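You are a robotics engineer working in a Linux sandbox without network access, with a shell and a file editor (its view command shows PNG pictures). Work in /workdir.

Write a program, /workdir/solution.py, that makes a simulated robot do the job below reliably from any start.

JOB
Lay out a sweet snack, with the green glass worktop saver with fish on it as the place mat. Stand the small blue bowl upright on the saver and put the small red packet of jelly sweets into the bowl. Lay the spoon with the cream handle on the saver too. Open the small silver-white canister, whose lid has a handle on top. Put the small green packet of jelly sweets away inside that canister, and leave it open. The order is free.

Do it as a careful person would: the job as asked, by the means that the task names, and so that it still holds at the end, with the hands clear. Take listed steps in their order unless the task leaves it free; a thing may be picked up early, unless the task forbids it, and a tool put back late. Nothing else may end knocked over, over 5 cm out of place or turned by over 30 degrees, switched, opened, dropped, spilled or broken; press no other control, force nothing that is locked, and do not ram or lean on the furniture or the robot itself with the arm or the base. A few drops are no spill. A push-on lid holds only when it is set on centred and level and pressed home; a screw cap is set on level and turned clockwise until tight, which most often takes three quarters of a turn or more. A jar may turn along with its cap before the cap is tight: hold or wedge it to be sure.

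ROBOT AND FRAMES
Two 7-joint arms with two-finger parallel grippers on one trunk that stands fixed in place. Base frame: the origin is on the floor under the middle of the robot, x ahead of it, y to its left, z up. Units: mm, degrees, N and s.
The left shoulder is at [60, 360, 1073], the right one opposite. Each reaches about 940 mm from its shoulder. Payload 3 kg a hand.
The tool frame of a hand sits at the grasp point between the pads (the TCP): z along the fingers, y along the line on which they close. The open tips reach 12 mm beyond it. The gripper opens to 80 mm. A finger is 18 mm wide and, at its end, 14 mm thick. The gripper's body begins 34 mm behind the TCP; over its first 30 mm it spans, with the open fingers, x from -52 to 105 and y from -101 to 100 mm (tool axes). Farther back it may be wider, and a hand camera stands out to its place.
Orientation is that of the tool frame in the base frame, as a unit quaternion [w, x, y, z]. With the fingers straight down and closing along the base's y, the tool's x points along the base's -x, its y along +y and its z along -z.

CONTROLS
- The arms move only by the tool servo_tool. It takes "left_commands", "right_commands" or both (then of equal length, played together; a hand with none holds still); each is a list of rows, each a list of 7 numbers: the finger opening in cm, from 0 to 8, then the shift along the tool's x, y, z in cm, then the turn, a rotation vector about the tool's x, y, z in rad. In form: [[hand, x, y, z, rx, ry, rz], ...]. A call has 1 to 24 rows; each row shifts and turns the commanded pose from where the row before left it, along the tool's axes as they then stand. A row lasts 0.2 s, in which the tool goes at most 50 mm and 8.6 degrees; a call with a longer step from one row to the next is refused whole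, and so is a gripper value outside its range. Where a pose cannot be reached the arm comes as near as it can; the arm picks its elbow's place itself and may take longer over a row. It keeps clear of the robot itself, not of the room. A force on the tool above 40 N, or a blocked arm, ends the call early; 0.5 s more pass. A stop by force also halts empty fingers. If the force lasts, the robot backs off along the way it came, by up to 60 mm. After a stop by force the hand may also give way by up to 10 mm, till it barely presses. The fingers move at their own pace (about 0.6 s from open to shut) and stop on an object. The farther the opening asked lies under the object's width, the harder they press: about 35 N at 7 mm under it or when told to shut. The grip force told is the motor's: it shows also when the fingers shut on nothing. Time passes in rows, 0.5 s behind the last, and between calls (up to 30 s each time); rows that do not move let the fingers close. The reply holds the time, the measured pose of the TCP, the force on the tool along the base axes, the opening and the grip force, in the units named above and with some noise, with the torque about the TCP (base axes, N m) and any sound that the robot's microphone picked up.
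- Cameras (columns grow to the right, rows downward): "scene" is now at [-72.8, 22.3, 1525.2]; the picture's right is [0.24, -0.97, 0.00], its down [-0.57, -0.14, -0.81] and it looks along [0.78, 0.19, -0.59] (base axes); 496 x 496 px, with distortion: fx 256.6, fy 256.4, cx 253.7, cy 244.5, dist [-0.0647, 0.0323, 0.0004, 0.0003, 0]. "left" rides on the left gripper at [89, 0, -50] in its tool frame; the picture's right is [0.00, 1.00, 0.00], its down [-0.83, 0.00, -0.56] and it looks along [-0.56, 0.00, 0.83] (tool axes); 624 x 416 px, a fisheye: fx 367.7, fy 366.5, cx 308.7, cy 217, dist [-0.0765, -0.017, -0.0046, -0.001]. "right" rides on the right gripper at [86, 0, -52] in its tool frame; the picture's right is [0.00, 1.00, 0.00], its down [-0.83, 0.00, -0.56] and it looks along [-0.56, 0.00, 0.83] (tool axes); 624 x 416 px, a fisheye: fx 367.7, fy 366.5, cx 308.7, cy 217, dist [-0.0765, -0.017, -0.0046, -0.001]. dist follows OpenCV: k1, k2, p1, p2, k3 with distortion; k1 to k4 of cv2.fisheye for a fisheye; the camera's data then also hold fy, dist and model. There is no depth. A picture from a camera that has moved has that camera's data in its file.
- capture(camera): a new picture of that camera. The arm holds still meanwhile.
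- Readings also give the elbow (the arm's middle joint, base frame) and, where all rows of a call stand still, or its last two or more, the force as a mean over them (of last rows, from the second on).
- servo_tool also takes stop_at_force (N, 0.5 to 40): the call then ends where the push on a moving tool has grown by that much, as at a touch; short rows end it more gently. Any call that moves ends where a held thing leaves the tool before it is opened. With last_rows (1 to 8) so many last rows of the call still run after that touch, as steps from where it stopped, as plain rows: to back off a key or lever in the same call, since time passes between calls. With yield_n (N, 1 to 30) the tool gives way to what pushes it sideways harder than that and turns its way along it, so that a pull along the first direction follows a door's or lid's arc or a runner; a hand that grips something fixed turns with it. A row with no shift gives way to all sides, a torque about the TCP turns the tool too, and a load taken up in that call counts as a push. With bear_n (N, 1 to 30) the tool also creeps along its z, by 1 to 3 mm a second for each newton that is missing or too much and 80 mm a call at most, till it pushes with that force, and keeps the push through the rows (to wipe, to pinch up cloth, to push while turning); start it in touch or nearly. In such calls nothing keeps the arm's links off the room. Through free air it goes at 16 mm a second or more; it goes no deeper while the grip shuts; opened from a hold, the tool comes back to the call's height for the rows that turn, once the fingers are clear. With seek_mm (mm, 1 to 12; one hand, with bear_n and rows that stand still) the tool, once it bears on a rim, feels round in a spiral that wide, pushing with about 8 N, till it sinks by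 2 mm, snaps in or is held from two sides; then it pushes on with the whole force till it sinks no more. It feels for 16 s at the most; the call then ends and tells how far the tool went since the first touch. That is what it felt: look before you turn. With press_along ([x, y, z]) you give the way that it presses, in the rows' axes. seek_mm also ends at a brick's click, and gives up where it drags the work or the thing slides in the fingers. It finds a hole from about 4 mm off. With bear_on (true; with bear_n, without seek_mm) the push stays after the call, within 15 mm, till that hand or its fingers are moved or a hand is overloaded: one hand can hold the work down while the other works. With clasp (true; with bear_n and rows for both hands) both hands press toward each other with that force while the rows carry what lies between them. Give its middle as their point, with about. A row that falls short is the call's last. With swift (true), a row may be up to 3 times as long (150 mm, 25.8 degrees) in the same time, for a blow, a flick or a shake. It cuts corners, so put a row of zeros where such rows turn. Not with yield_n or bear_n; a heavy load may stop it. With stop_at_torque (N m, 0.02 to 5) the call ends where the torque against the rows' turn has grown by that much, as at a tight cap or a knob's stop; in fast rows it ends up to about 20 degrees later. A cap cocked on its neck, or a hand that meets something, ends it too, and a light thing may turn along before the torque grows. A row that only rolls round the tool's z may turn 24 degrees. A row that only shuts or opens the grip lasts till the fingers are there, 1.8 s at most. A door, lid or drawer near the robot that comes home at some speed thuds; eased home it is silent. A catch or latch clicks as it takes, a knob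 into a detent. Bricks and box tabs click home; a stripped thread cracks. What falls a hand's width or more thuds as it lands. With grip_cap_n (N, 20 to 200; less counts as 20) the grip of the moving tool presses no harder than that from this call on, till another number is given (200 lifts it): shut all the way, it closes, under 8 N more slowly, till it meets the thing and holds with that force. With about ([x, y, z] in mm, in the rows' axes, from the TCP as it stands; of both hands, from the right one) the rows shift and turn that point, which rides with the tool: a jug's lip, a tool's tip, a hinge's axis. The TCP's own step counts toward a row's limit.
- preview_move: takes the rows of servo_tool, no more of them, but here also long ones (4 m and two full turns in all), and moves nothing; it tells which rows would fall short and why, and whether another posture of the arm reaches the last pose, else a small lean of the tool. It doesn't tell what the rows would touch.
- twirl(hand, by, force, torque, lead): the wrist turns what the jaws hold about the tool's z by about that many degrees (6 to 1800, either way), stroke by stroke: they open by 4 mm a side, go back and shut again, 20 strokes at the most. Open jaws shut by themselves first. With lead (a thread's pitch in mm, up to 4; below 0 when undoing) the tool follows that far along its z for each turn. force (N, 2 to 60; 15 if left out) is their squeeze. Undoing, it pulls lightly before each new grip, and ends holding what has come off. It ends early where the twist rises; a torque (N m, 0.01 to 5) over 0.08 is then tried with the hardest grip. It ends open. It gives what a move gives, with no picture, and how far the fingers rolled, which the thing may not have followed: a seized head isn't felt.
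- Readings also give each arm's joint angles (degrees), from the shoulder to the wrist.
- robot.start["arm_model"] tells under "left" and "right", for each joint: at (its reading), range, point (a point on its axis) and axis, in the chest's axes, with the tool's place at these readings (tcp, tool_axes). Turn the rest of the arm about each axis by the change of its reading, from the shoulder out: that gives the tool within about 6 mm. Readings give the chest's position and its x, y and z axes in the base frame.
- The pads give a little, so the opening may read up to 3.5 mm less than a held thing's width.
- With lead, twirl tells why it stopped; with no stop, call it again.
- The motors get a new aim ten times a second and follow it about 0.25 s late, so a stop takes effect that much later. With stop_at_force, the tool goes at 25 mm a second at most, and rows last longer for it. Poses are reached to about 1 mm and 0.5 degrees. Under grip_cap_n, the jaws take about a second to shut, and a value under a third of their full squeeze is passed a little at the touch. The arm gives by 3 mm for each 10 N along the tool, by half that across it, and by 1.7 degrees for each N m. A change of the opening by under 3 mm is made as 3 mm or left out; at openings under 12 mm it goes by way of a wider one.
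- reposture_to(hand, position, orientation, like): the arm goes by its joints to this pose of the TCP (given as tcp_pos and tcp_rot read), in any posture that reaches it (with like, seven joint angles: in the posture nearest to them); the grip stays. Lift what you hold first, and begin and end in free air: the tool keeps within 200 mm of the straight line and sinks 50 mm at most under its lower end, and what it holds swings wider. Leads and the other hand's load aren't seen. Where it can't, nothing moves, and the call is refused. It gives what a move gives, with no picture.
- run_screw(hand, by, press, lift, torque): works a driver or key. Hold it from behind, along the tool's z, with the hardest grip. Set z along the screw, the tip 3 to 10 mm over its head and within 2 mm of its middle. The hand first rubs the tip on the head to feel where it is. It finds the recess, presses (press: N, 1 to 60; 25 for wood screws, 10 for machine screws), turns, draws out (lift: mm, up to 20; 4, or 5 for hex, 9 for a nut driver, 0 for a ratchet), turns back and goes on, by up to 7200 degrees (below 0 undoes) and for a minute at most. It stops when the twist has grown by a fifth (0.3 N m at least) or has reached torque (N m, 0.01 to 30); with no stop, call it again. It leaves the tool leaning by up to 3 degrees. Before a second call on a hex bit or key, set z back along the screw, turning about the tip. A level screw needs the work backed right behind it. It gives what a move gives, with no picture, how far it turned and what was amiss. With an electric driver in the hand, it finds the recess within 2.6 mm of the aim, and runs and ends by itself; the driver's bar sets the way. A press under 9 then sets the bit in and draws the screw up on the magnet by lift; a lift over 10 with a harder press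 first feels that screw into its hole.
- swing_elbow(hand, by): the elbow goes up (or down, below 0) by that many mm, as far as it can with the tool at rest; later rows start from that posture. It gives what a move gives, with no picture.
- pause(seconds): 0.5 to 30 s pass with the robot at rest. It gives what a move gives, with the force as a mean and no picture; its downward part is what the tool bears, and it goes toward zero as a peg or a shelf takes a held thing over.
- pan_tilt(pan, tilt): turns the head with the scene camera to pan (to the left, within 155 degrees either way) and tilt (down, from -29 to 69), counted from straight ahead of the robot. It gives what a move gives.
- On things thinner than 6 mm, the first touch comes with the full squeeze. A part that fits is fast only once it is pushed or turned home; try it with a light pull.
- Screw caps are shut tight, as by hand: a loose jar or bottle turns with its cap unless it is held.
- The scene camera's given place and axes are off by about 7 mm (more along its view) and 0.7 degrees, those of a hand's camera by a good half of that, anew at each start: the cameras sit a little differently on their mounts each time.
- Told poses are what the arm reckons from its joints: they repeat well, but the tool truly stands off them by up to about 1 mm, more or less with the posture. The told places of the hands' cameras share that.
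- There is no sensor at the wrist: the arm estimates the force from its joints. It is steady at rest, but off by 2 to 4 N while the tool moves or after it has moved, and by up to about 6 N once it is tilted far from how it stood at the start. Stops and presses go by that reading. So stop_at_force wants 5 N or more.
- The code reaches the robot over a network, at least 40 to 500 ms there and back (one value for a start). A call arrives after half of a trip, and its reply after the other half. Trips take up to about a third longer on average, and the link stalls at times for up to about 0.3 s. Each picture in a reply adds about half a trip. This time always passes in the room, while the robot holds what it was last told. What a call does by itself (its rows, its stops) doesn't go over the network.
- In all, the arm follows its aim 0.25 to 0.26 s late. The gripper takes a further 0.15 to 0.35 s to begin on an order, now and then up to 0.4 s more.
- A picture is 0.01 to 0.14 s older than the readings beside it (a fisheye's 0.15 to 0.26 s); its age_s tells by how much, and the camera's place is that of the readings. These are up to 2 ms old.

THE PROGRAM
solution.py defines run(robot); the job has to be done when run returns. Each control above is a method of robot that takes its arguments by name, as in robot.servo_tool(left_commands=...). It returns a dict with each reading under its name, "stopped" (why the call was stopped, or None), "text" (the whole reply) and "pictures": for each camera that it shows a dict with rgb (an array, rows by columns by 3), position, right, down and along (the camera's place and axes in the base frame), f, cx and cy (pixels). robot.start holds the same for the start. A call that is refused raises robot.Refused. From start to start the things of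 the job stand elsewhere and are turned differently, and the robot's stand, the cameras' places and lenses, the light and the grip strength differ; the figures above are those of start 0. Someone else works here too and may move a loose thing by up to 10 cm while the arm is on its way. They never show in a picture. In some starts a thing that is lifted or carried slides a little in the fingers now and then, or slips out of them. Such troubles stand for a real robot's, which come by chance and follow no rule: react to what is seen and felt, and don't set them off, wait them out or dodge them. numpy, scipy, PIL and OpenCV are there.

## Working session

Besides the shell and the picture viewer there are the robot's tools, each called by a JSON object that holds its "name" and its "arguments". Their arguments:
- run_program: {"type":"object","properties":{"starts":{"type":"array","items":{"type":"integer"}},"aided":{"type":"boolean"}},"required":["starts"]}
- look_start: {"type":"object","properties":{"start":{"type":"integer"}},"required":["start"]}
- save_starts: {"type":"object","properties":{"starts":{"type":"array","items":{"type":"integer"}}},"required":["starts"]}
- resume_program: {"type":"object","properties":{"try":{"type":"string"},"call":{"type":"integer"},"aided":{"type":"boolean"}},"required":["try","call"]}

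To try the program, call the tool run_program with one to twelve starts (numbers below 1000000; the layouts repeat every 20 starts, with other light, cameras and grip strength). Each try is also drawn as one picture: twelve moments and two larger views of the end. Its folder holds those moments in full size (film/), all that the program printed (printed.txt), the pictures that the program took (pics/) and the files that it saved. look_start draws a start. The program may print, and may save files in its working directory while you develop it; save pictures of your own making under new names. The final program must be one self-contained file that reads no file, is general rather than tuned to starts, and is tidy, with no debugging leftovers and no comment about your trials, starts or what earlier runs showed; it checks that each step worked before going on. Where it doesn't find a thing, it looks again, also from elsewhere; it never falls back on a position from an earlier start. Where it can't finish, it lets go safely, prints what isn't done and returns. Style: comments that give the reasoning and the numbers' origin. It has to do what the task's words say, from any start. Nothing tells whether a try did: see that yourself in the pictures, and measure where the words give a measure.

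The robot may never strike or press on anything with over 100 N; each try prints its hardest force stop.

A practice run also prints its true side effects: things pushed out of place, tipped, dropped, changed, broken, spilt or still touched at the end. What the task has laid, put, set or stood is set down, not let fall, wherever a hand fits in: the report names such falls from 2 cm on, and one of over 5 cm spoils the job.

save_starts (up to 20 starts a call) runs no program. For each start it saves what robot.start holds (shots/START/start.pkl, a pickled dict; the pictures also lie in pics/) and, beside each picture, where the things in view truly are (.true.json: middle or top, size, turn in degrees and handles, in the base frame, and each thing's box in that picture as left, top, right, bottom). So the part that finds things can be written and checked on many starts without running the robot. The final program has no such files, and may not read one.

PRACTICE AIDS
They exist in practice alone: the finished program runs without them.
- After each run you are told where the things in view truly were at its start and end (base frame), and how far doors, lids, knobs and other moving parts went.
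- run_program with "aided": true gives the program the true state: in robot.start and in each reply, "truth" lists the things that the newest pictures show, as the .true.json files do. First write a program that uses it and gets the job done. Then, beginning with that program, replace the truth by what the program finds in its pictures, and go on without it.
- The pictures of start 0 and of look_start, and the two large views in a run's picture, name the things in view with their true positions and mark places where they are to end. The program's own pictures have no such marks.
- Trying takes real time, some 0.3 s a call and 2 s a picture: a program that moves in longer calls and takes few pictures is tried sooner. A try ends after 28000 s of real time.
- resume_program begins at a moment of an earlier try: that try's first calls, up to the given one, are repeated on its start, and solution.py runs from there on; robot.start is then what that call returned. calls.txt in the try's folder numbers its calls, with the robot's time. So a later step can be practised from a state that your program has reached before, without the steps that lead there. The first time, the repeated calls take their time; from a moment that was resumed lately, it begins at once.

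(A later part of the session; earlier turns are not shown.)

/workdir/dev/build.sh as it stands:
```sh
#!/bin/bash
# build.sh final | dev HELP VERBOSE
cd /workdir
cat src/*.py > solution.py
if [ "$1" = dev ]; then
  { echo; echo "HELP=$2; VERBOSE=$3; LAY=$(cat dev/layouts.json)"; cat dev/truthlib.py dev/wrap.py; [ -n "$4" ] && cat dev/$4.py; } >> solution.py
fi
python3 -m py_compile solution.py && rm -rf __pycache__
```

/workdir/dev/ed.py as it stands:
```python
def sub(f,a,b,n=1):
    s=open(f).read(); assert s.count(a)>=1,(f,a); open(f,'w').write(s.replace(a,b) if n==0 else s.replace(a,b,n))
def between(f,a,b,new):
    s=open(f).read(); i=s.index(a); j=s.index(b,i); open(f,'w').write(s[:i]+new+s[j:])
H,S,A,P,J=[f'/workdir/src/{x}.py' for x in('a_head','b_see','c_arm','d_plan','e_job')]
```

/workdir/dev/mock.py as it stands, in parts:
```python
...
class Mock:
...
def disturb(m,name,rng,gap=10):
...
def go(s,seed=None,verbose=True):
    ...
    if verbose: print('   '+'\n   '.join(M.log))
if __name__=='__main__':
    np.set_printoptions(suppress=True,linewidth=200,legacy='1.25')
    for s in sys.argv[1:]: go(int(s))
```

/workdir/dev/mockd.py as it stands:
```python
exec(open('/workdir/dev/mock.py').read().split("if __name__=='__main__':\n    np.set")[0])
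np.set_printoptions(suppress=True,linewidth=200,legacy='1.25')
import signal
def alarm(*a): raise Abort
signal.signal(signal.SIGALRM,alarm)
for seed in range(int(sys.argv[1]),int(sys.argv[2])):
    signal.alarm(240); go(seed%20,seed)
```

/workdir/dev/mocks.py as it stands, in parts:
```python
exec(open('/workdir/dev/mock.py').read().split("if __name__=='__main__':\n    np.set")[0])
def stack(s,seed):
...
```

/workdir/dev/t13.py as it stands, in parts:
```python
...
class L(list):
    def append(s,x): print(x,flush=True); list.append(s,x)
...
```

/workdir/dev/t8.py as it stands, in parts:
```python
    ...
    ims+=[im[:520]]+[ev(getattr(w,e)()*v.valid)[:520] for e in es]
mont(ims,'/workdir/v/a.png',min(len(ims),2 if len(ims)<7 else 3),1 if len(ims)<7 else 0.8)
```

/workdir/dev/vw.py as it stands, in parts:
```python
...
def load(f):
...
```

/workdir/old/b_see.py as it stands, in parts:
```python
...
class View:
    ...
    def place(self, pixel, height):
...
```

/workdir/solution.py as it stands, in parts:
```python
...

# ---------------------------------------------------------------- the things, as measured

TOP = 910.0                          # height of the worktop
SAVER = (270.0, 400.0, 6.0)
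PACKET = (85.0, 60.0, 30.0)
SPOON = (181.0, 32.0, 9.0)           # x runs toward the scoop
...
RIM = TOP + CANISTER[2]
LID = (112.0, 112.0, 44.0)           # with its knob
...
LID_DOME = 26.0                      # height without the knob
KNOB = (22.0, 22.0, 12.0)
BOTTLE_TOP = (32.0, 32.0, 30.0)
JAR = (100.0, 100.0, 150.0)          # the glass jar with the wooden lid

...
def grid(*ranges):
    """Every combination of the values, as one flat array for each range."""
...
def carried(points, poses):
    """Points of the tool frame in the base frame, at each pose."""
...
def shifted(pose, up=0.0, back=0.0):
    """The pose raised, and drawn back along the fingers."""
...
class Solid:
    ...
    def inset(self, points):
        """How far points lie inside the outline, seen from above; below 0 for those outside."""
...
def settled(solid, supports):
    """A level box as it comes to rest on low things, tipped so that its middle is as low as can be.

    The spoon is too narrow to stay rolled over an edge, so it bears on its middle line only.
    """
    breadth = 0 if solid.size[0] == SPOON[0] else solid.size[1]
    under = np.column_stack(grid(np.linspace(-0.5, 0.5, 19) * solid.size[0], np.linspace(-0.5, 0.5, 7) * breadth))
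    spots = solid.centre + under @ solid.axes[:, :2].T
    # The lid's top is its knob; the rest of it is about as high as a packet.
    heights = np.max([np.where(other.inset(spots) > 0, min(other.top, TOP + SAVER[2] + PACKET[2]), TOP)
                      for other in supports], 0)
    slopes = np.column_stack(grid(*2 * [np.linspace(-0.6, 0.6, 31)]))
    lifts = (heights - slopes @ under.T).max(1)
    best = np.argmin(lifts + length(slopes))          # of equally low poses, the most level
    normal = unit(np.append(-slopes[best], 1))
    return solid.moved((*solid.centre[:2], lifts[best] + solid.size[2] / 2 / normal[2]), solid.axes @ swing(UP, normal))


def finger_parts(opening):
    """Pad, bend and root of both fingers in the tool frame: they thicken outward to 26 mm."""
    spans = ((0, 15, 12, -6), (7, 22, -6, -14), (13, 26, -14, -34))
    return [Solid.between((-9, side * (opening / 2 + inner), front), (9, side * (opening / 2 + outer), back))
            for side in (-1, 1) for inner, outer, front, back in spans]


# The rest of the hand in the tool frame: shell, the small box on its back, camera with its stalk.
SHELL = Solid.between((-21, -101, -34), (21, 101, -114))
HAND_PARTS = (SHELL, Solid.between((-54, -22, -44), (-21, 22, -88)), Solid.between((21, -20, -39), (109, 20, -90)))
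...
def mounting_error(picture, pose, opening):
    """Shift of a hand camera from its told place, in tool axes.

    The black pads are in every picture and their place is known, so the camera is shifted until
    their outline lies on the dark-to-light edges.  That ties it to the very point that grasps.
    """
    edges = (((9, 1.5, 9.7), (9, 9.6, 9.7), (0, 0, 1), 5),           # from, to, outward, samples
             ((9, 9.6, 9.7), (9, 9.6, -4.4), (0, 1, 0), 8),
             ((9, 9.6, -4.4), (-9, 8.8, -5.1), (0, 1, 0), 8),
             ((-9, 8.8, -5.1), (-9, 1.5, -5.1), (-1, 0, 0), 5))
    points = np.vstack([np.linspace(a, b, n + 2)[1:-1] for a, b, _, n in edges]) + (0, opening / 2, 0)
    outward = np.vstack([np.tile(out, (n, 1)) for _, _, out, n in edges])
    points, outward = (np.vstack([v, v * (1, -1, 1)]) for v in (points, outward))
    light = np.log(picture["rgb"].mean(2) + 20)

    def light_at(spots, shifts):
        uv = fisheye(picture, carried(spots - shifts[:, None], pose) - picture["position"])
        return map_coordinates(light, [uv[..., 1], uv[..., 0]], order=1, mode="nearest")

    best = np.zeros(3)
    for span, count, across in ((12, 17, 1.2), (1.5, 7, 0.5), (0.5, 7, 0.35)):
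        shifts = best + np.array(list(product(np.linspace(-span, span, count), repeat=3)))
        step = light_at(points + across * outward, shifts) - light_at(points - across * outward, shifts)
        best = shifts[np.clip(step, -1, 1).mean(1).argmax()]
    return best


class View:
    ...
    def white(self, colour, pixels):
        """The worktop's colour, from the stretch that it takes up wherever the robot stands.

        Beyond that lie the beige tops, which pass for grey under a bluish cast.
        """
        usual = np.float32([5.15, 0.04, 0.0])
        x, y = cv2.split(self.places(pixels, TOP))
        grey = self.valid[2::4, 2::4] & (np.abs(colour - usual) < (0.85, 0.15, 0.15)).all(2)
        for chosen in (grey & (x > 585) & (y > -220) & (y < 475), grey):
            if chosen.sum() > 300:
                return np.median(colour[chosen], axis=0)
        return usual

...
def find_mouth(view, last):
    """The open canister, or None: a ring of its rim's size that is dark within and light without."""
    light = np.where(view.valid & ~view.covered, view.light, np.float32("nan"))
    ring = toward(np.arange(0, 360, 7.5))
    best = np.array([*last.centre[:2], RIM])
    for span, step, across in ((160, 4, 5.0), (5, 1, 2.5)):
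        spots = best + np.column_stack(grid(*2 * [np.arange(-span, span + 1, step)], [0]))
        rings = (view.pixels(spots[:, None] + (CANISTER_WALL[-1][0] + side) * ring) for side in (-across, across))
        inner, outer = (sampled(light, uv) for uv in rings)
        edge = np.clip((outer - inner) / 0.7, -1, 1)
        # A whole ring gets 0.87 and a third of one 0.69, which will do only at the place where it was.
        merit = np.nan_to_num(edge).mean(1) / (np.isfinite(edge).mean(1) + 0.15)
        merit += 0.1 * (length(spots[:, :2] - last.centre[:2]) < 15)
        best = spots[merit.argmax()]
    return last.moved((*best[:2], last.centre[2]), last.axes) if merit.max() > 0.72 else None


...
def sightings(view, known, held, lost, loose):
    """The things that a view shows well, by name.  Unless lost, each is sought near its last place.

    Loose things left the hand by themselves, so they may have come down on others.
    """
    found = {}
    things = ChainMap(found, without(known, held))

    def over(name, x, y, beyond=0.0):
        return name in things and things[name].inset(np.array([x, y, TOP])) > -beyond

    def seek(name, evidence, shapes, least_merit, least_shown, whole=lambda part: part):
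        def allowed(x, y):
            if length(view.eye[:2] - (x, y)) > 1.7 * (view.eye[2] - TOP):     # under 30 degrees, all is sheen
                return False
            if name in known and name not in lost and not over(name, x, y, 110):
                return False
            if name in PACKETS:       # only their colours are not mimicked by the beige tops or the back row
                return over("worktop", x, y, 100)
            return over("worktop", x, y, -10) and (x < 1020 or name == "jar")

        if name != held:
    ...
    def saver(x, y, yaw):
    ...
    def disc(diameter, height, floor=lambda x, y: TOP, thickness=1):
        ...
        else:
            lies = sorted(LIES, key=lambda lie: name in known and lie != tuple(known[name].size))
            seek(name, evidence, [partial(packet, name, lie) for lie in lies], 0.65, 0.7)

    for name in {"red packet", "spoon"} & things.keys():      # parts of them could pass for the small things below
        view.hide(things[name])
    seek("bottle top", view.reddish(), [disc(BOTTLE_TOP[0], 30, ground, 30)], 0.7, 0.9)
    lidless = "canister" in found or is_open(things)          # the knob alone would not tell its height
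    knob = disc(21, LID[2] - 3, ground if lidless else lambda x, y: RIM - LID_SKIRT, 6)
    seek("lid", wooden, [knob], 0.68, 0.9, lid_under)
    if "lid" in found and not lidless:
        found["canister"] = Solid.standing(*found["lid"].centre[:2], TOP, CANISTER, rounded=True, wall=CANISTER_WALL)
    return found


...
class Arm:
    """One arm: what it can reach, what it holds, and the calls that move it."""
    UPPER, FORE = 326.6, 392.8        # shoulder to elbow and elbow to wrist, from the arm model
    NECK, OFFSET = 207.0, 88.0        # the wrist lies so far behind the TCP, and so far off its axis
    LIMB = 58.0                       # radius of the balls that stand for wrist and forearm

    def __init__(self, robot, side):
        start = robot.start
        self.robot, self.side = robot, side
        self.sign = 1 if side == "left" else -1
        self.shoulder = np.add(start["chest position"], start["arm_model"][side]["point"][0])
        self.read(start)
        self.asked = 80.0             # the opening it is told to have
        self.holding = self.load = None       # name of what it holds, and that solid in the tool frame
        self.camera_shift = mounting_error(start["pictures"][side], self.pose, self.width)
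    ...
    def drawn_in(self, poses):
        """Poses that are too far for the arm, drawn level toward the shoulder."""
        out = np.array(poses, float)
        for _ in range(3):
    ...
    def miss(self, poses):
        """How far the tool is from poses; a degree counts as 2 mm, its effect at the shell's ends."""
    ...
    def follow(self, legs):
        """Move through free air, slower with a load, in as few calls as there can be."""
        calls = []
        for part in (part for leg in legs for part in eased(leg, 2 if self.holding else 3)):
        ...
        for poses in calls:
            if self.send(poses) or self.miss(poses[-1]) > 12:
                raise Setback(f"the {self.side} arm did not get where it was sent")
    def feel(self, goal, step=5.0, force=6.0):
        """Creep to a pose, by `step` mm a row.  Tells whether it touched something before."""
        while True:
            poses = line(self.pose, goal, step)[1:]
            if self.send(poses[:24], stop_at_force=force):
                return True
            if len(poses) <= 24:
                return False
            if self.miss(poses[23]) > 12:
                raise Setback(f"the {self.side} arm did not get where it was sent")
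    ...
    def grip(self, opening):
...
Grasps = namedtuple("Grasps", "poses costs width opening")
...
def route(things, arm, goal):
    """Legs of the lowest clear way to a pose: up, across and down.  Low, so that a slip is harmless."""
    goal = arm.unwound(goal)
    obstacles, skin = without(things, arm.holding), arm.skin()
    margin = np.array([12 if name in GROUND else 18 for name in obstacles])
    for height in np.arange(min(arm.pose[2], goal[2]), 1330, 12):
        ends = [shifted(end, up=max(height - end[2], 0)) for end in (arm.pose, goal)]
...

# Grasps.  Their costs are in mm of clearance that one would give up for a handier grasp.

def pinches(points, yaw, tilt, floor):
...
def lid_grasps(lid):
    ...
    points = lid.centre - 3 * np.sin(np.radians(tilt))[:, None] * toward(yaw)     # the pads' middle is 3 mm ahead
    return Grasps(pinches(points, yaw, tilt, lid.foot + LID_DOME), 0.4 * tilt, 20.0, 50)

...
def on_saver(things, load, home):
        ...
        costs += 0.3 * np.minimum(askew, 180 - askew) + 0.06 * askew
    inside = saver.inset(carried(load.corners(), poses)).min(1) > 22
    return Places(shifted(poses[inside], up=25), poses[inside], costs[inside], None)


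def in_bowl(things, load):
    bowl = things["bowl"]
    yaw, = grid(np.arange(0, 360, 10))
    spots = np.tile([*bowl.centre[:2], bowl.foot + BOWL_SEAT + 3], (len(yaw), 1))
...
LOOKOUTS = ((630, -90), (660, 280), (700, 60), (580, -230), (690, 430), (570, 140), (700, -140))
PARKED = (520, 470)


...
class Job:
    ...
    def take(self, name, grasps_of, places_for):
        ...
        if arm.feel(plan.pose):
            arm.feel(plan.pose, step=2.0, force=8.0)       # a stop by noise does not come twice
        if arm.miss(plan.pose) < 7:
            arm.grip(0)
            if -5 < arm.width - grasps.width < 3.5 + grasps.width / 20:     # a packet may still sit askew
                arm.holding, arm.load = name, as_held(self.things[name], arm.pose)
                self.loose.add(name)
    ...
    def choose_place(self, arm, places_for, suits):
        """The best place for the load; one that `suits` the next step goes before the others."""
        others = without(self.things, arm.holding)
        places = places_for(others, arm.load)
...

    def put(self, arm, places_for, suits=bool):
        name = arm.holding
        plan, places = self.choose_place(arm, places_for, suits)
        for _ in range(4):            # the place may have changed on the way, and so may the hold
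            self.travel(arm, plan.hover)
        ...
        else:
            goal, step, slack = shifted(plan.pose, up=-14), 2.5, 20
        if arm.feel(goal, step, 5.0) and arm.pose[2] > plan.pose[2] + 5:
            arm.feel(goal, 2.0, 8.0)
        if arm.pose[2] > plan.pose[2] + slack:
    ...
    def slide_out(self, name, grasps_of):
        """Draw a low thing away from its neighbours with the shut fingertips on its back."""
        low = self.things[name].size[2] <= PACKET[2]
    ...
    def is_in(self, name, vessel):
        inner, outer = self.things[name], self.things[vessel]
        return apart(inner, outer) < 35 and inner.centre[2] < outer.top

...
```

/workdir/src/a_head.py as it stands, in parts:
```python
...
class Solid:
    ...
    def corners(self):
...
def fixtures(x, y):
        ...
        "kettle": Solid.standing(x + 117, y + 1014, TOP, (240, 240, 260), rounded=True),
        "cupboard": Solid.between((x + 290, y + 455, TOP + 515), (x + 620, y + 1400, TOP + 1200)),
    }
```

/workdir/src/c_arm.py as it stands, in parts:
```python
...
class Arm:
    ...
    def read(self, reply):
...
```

```bash
cd /workdir && (OMP_NUM_THREADS=1 OPENBLAS_NUM_THREADS=1 timeout 560 python3 dev/mock.py 0 1 2 3 4 5 6 7 8 9 10 11 12 13 14 15 16 17 18 19 > /tmp/m1.txt 2>&1 & OMP_NUM_THREADS=1 OPENBLAS_NUM_THREADS=1 timeout 560 python3 dev/mockd.py 100 120 > /tmp/m2.txt 2>&1; wait); grep -E "^==|Error|Setback" /tmp/m1.txt; grep -E "^==|Error|Setback|press" /tmp/m2.txt
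```

```text
== 0 None unmet [] sim 212s calls 85 pics 21 cpu 26s takes 6
== 1 None unmet [] sim 226s calls 93 pics 24 cpu 31s takes 7
== 2 None unmet [] sim 215s calls 84 pics 21 cpu 24s takes 6
== 3 None unmet [] sim 200s calls 82 pics 21 cpu 20s takes 6
== 4 None unmet [] sim 208s calls 84 pics 21 cpu 21s takes 6
== 5 None unmet [] sim 239s calls 91 pics 21 cpu 22s takes 6
== 6 None unmet [] sim 287s calls 112 pics 26 cpu 38s takes 7
== 7 None unmet [] sim 254s calls 100 pics 24 cpu 20s takes 7
== 8 None unmet [] sim 240s calls 96 pics 24 cpu 17s takes 7
== 9 None unmet [] sim 238s calls 92 pics 21 cpu 14s takes 6
== 10 None unmet [] sim 216s calls 86 pics 21 cpu 14s takes 6
== 11 None unmet [] sim 231s calls 94 pics 24 cpu 18s takes 7
== 12 None unmet [] sim 266s calls 103 pics 24 cpu 20s takes 7
== 13 None unmet [] sim 212s calls 84 pics 21 cpu 26s takes 6
== 14 None unmet [] sim 260s calls 106 pics 26 cpu 29s takes 7
== 15 None unmet [] sim 270s calls 109 pics 27 cpu 26s takes 8
== 16 None unmet [] sim 247s calls 100 pics 24 cpu 21s takes 7
Setback: there is no handy place for the green packet.
== 17 None unmet [] sim 267s calls 104 pics 24 cpu 26s takes 7
== 18 None unmet [] sim 208s calls 84 pics 21 cpu 23s takes 6
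== 19 None unmet [] sim 199s calls 82 pics 21 cpu 24s takes 6
Setback: no hand can get at the spoon.
Setback: no hand can get at the spoon.
Setback: no hand can get at the spoon.
== 0 100 unmet ['ABORT'] sim 191s calls 78 pics 21 cpu 89s takes 5
   press red packet l [715.  61. 951.  90.  -0.   0.]
== 1 101 unmet [] sim 228s calls 93 pics 24 cpu 27s takes 7
== 2 102 unmet [] sim 243s calls 96 pics 24 cpu 22s takes 7
== 3 103 unmet [] sim 202s calls 83 pics 21 cpu 16s takes 6
== 4 104 unmet [] sim 209s calls 84 pics 21 cpu 16s takes 6
== 5 105 unmet [] sim 243s calls 90 pics 21 cpu 14s takes 6
== 6 106 unmet [] sim 284s calls 105 pics 23 cpu 24s takes 6
   press spoon r [ 618.  -17.  931. -165.  -10.    0.]
== 7 107 unmet [] sim 207s calls 84 pics 21 cpu 15s takes 6
== 8 108 unmet [] sim 210s calls 84 pics 21 cpu 15s takes 6
== 9 109 unmet [] sim 221s calls 88 pics 21 cpu 13s takes 6
== 10 110 unmet [] sim 216s calls 87 pics 21 cpu 14s takes 6
== 11 111 unmet [] sim 231s calls 89 pics 21 cpu 15s takes 6
Setback: no hand can get at the green packet.
Setback: no hand can get at the green packet.
Setback: no hand can get at the green packet.
== 12 112 unmet ['ABORT'] sim 155s calls 60 pics 16 cpu 9s takes 4
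== 13 113 unmet [] sim 210s calls 85 pics 21 cpu 17s takes 6
Setback: no hand can get at the red packet.
Setback: no hand can get at the red packet.
Setback: no hand can get at the red packet.
== 14 114 unmet ['ABORT'] sim 176s calls 70 pics 19 cpu 32s takes 5
== 15 115 unmet [] sim 253s calls 99 pics 24 cpu 24s takes 7
Setback: no hand can get at the red packet.
Setback: no hand can get at the red packet.
Setback: no hand can get at the red packet.
== 16 116 unmet ['ABORT'] sim 192s calls 75 pics 19 cpu 64s takes 5
== 17 117 unmet [] sim 280s calls 109 pics 26 cpu 32s takes 7
   press green packet r [ 845. -168.  955.  -60.   -0.   18.]
== 18 118 unmet [] sim 245s calls 98 pics 24 cpu 36s takes 7
== 19 119 unmet [] sim 199s calls 81 pics 21 cpu 26s takes 6
```

```bash
cd /workdir && cat > /tmp/d4.py <<'EOF'
exec(open('/workdir/dev/mock.py').read().split("if __name__=='__main__':\n    np.set")[0])
np.set_printoptions(suppress=True,linewidth=200,legacy='1.25')
ims=[]
for seed in (100,112,114,116):
    M=Mock(seed%20); rng=np.random.default_rng(seed); old={n:M.w[n] for n in('spoon','red packet','green packet')}
    for n in('spoon','red packet','green packet'): disturb(M,n,rng)
    im=np.full((700,900,3),255,np.uint8)
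    def px(p): return np.column_stack([550-p[:,1],1180-p[:,0]]).astype(np.int32)
    for n,o in M.w.items():
        if n in('counter','cupboard'): continue
        c={'red packet':(0,0,255),'green packet':(0,160,0),'spoon':(0,160,200)}.get(n,(90,90,90))
        cv2.polylines(im,[cv2.convexHull(px(o.corners()))],True,c,2)
        if n in old: cv2.polylines(im,[cv2.convexHull(px(old[n].corners()))],True,c,1); print(seed,n,old[n].centre.round(),o.centre.round(),round(o.yaw))
    cv2.putText(im,str(seed),(10,30),0,1,(0,0,0),2); ims.append(im)
cv2.imwrite('/workdir/v/a.png',cv2.resize(np.vstack([np.hstack(ims[:2]),np.hstack(ims[2:])]),None,fx=.7,fy=.7,interpolation=cv2.INTER_AREA))
EOF
python3 /tmp/d4.py
```

```text
100 spoon [609. -31. 914.] [704.  -5. 914.] -162
100 red packet [652.  70. 925.] [715.  61. 925.] 18
100 green packet [ 577. -129.  925.] [ 631. -104.  925.] -158
112 spoon [620. -46. 914.] [646. -95. 914.] 142
112 red packet [ 630. -202.  925.] [ 591. -174.  925.] -154
112 green packet [ 814. -184.  925.] [ 857. -164.  925.] 119
114 spoon [582. -47. 914.] [575. -95. 914.] 91
114 red packet [ 850. -107.  925.] [888. -76. 925.] 165
114 green packet [ 720. -123.  925.] [ 673. -141.  925.] -155
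116 spoon [717.   4. 914.] [784. -17. 914.] -112
116 red packet [ 741. -284.  925.] [ 774. -261.  925.] 158
116 green packet [ 628. -171.  925.] [ 674. -221.  925.] -158
```

View /workdir/v/a.png

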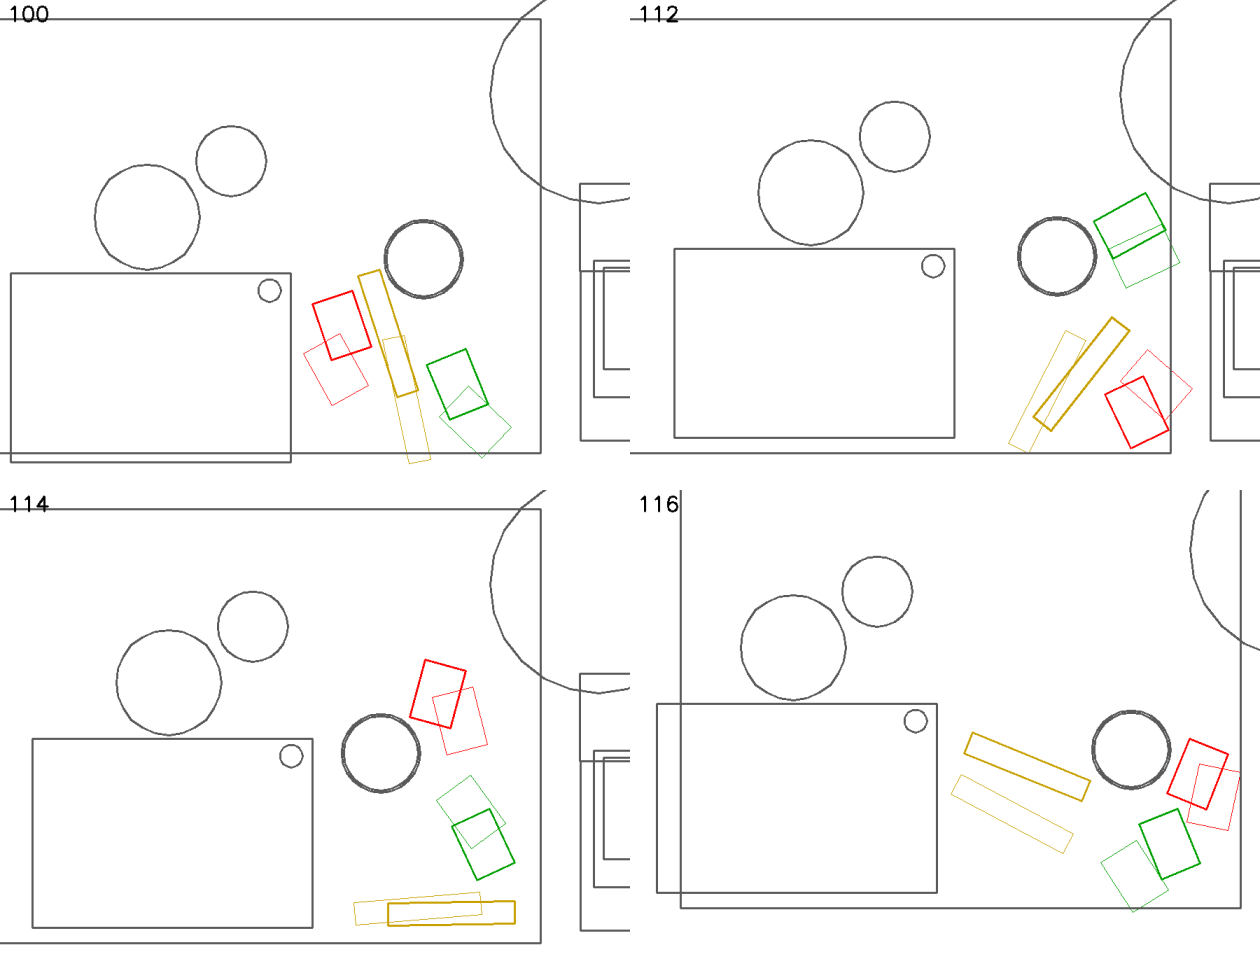

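```bash
cd /workdir && cat > /tmp/e2.py <<'EOF'
exec(open('/workdir/dev/ed.py').read())
sub(H,'''# ---------------------------------------------------------------- the things, as measured

TOP = 910.0                          # height of the worktop
''','''# ---------------------------------------------------------------- the things

# Measured on the things themselves.  Sizes are length, breadth and height.
TOP = 910.0                          # height of the worktop
''')
sub(H,'''BOTTLE_TOP = (32.0, 32.0, 30.0)
''','''BOTTLE_TOP = (32.0, 32.0, 30.0)      # the red one that lies on the saver
''')
sub(H,'''    slopes = np.column_stack(grid(*2 * [np.linspace(-0.6, 0.6, 31)]))
''','''    slopes = np.column_stack(grid(*2 * [np.linspace(-0.6, 0.6, 31)]))       # any steeper, it would slide off
''')
sub(H,'''    """Pad, bend and root of both fingers in the tool frame: they thicken outward to 26 mm."""
    spans = ((0, 15, 12, -6), (7, 22, -6, -14), (13, 26, -14, -34))
''','''    """Pad, bend and root of both fingers in the tool frame, from the gripper's data and its camera's view."""
    spans = ((0, 15, 12, -6), (7, 22, -6, -14), (13, 26, -14, -34))       # inner and outer y, front and back z
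''')
sub(H,'''# The rest of the hand in the tool frame: shell, the small box on its back, camera with its stalk.
''','''# The gripper's stated outline, split into its shell, the small box on its back and the camera with its stalk.
''')
sub(S,'''        usual = np.float32([5.15, 0.04, 0.0])
''','''        usual = np.float32([5.15, 0.04, 0.0])         # a slightly warm grey of 165
''')
sub(S,'''    best = np.zeros(3)
    for span, count, across in ((12,''','''    best = np.zeros(3)                # coarse to fine, from three times the mount's stated error of 4 mm
    for span, count, across in ((12,''')
sub(S,'''    best = np.array([*last.centre[:2], RIM])
''','''    best = np.array([*last.centre[:2], RIM])          # coarse to fine; someone may have moved it by 100 mm
''')
sub(S,'''            if name in known and name not in lost and not over(name, x, y, 110):
''','''            if name in known and name not in lost and not over(name, x, y, 110):      # a move is 100 mm at most
''')
sub(S,'''            return over("worktop", x, y, -10) and (x < 1020 or name == "jar")
''','''            return over("worktop", x, y, -10) and (x < 1020 or name == "jar")         # the arms' reach ends there
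''')
sub(S,'''    Loose things left the hand by themselves, so they may have come down on others.
''','''    Loose things left the hand by themselves, so they may have come down on others.  The least merit
    lies about midway between a thing's own and that of its look-alikes; small things must show more.
''')
sub(A,'''        """Poses that are too far for the arm, drawn level toward the shoulder."""''',
      '''        """Poses that are too far for the arm, drawn level toward the shoulder till it has 6 mm to spare."""''')
sub(A,'''        """Move through free air, slower with a load, in as few calls as there can be."""
''','''        """Move through free air, slower with a load, in as few calls of 24 rows as there can be."""
''')
sub(A,'''        """Creep to a pose, by `step` mm a row.  Tells whether it touched something before."""
''','''        """Creep to a pose, by `step` mm a row.  Tells whether it touched something before.

        The force reading wanders by up to 4 N, so 5 N is the least that tells a touch.
        """
''')
sub(A,'''    LIMB = 58.0                       # radius of the balls that stand for wrist and forearm
''','''    LIMB = 58.0                       # radius of the balls that stand for wrist and forearm
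    ASTRAY = 12.0                     # it comes within 2 mm of a pose, so this far off it is held up
''')
sub(A,'self.miss(poses[-1]) > 12','self.miss(poses[-1]) > self.ASTRAY')
sub(A,'self.miss(poses[23]) > 12','self.miss(poses[23]) > self.ASTRAY')
sub(P,'''    """Legs of the lowest clear way to a pose: up, across and down.  Low, so that a slip is harmless."""
''','''    """Legs of the lowest clear way to a pose: up, across and down.

    Low, so that a slip is harmless, yet clear by three times a picture's error of 4 to 6 mm.
    """
''')
sub(P,'''# Grasps.  Their costs are in mm of clearance that one would give up for a handier grasp.
''','''# Grasps.  Their costs are in mm of clearance that one would give up for a handier grasp.  The jaws
# open by 8 to 15 mm a side more than the thing needs, which allows for the error of its place.
''')
sub(P,'''    inside = saver.inset(carried(load.corners(), poses)).min(1) > 22
''','''    inside = saver.inset(carried(load.corners(), poses)).min(1) > 22      # its edge is known to about 8 mm
''')
sub(P,'''def in_bowl(things, load):
''','''def in_bowl(things, load):
    """In its middle, from 20 mm over its rim."""
''')
sub(J,'''PARKED = (520, 470)
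''','''PARKED = (520, 470)       # out to its own side, a hand leaves the whole worktop to the other
''')
sub(J,'''            arm.feel(plan.pose, step=2.0, force=8.0)       # a stop by noise does not come twice
        if arm.miss(plan.pose) < 7:
            arm.grip(0)
            if -5 < arm.width - grasps.width < 3.5 + grasps.width / 20:     # a packet may still sit askew
''','''            arm.feel(plan.pose, step=2.0, force=8.0)       # a true touch stops it again, a stray reading does not
        if arm.miss(plan.pose) < 7:                        # a third of the pads' length
            arm.grip(0)
            # The pads give by up to 3.5 mm, and a packet may still sit askew.
            if -5 < arm.width - grasps.width < 3.5 + grasps.width / 20:
''')
sub(J,'''        """The best place for the load; one that `suits` the next step goes before the others."""
''','''        """The best place for the load.  One that `suits` the next step goes first, if 20 s of thought find it."""
''')
sub(J,'''    def put(self, arm, places_for, suits=bool):
        name = arm.holding
''','''    def put(self, arm, places_for, suits=bool):
        """Carry the load to its place, look at that again, lower it till it touches and let go."""
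        name = arm.holding
''')
sub(J,'''        else:
            goal, step, slack = shifted(plan.pose, up=-14), 2.5, 20
''','''        else:                                 # a load that has slid in the fingers touches early
            goal, step, slack = shifted(plan.pose, up=-14), 2.5, 20
''')
sub(J,'''        inner, outer = self.things[name], self.things[vessel]
''','''        """A packet beside a vessel lies at least 68 mm from its axis, twice the limit here."""
        inner, outer = self.things[name], self.things[vessel]
''')
sub(J,'''        """Draw a low thing away from its neighbours with the shut fingertips on its back."""''',
      '''        """Draw a low thing away from its neighbours with the shut fingertips, which grip better than the worktop."""''')
EOF
python3 /tmp/e2.py && dev/build.sh final; awk 'length>120' solution.py; python3 -m pyflakes solution.py 2>&1 | head; python3 - <<'EOF'
import re,ast
s=open('/workdir/solution.py').read()
t=ast.parse(s)
names=set()
for n in ast.walk(t):
    if isinstance(n,(ast.FunctionDef,ast.ClassDef)): names.add(n.name)
    if isinstance(n,ast.Name) and isinstance(n.ctx,ast.Store): names.add(n.id)
    if isinstance(n,ast.alias): names.add(n.asname or n.name)
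    if isinstance(n,ast.Attribute) and isinstance(n.ctx,ast.Store): names.add(n.attr)
for n in sorted(names):
    if len(re.findall(r'\b'+re.escape(n)+r'\b',s))<2: print('once',n)
EOF
wc -l solution.py; OMP_NUM_THREADS=1 python3 dev/mock.py 3 | head -3
```

```text
python3.13: No module named pyflakes
once KNOB
once run
1494 solution.py
== 3 None unmet [] sim 200s calls 82 pics 21 cpu 19s takes 6
   take spoon l [599.  73. 924.  90.  -0.   0.]
   put spoon l [669. 479. 928.  15.  -0.   0.] fall -2
```

```bash
cd /workdir && grep -n KNOB dev/*.py | head -3; cat > /tmp/e3.py <<'EOF'
exec(open('/workdir/dev/ed.py').read())
sub(H,'KNOB = (22.0, 22.0, 12.0)\n','KNOB = 20.0                          # across the lid\'s wooden knob, where the pads meet it\n')
sub(S,'knob = disc(21, LID[2] - 3,','knob = disc(KNOB + 1, LID[2] - 3,')
sub(P,'0.4 * tilt, 20.0, 50)','0.4 * tilt, KNOB, 50)')
EOF
python3 /tmp/e3.py && dev/build.sh final; awk 'length>120' solution.py; tail -12 solution.py; md5sum solution.py; cp -r src old/src_1600
```

```text
        for arm in self.arms:
            with suppress(Setback):   # the hands are clear even where they are
                self.park(arm)
        return unmet


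def run(robot):
    unmet = Job(robot).do()
    for goal in unmet:
        print(f"Not done: {goal.words}.")
    if not unmet:
        print("The snack is laid out and the green packet is in the open canister.")
a729e63c06de69c98e379990551e8d12  solution.py
```

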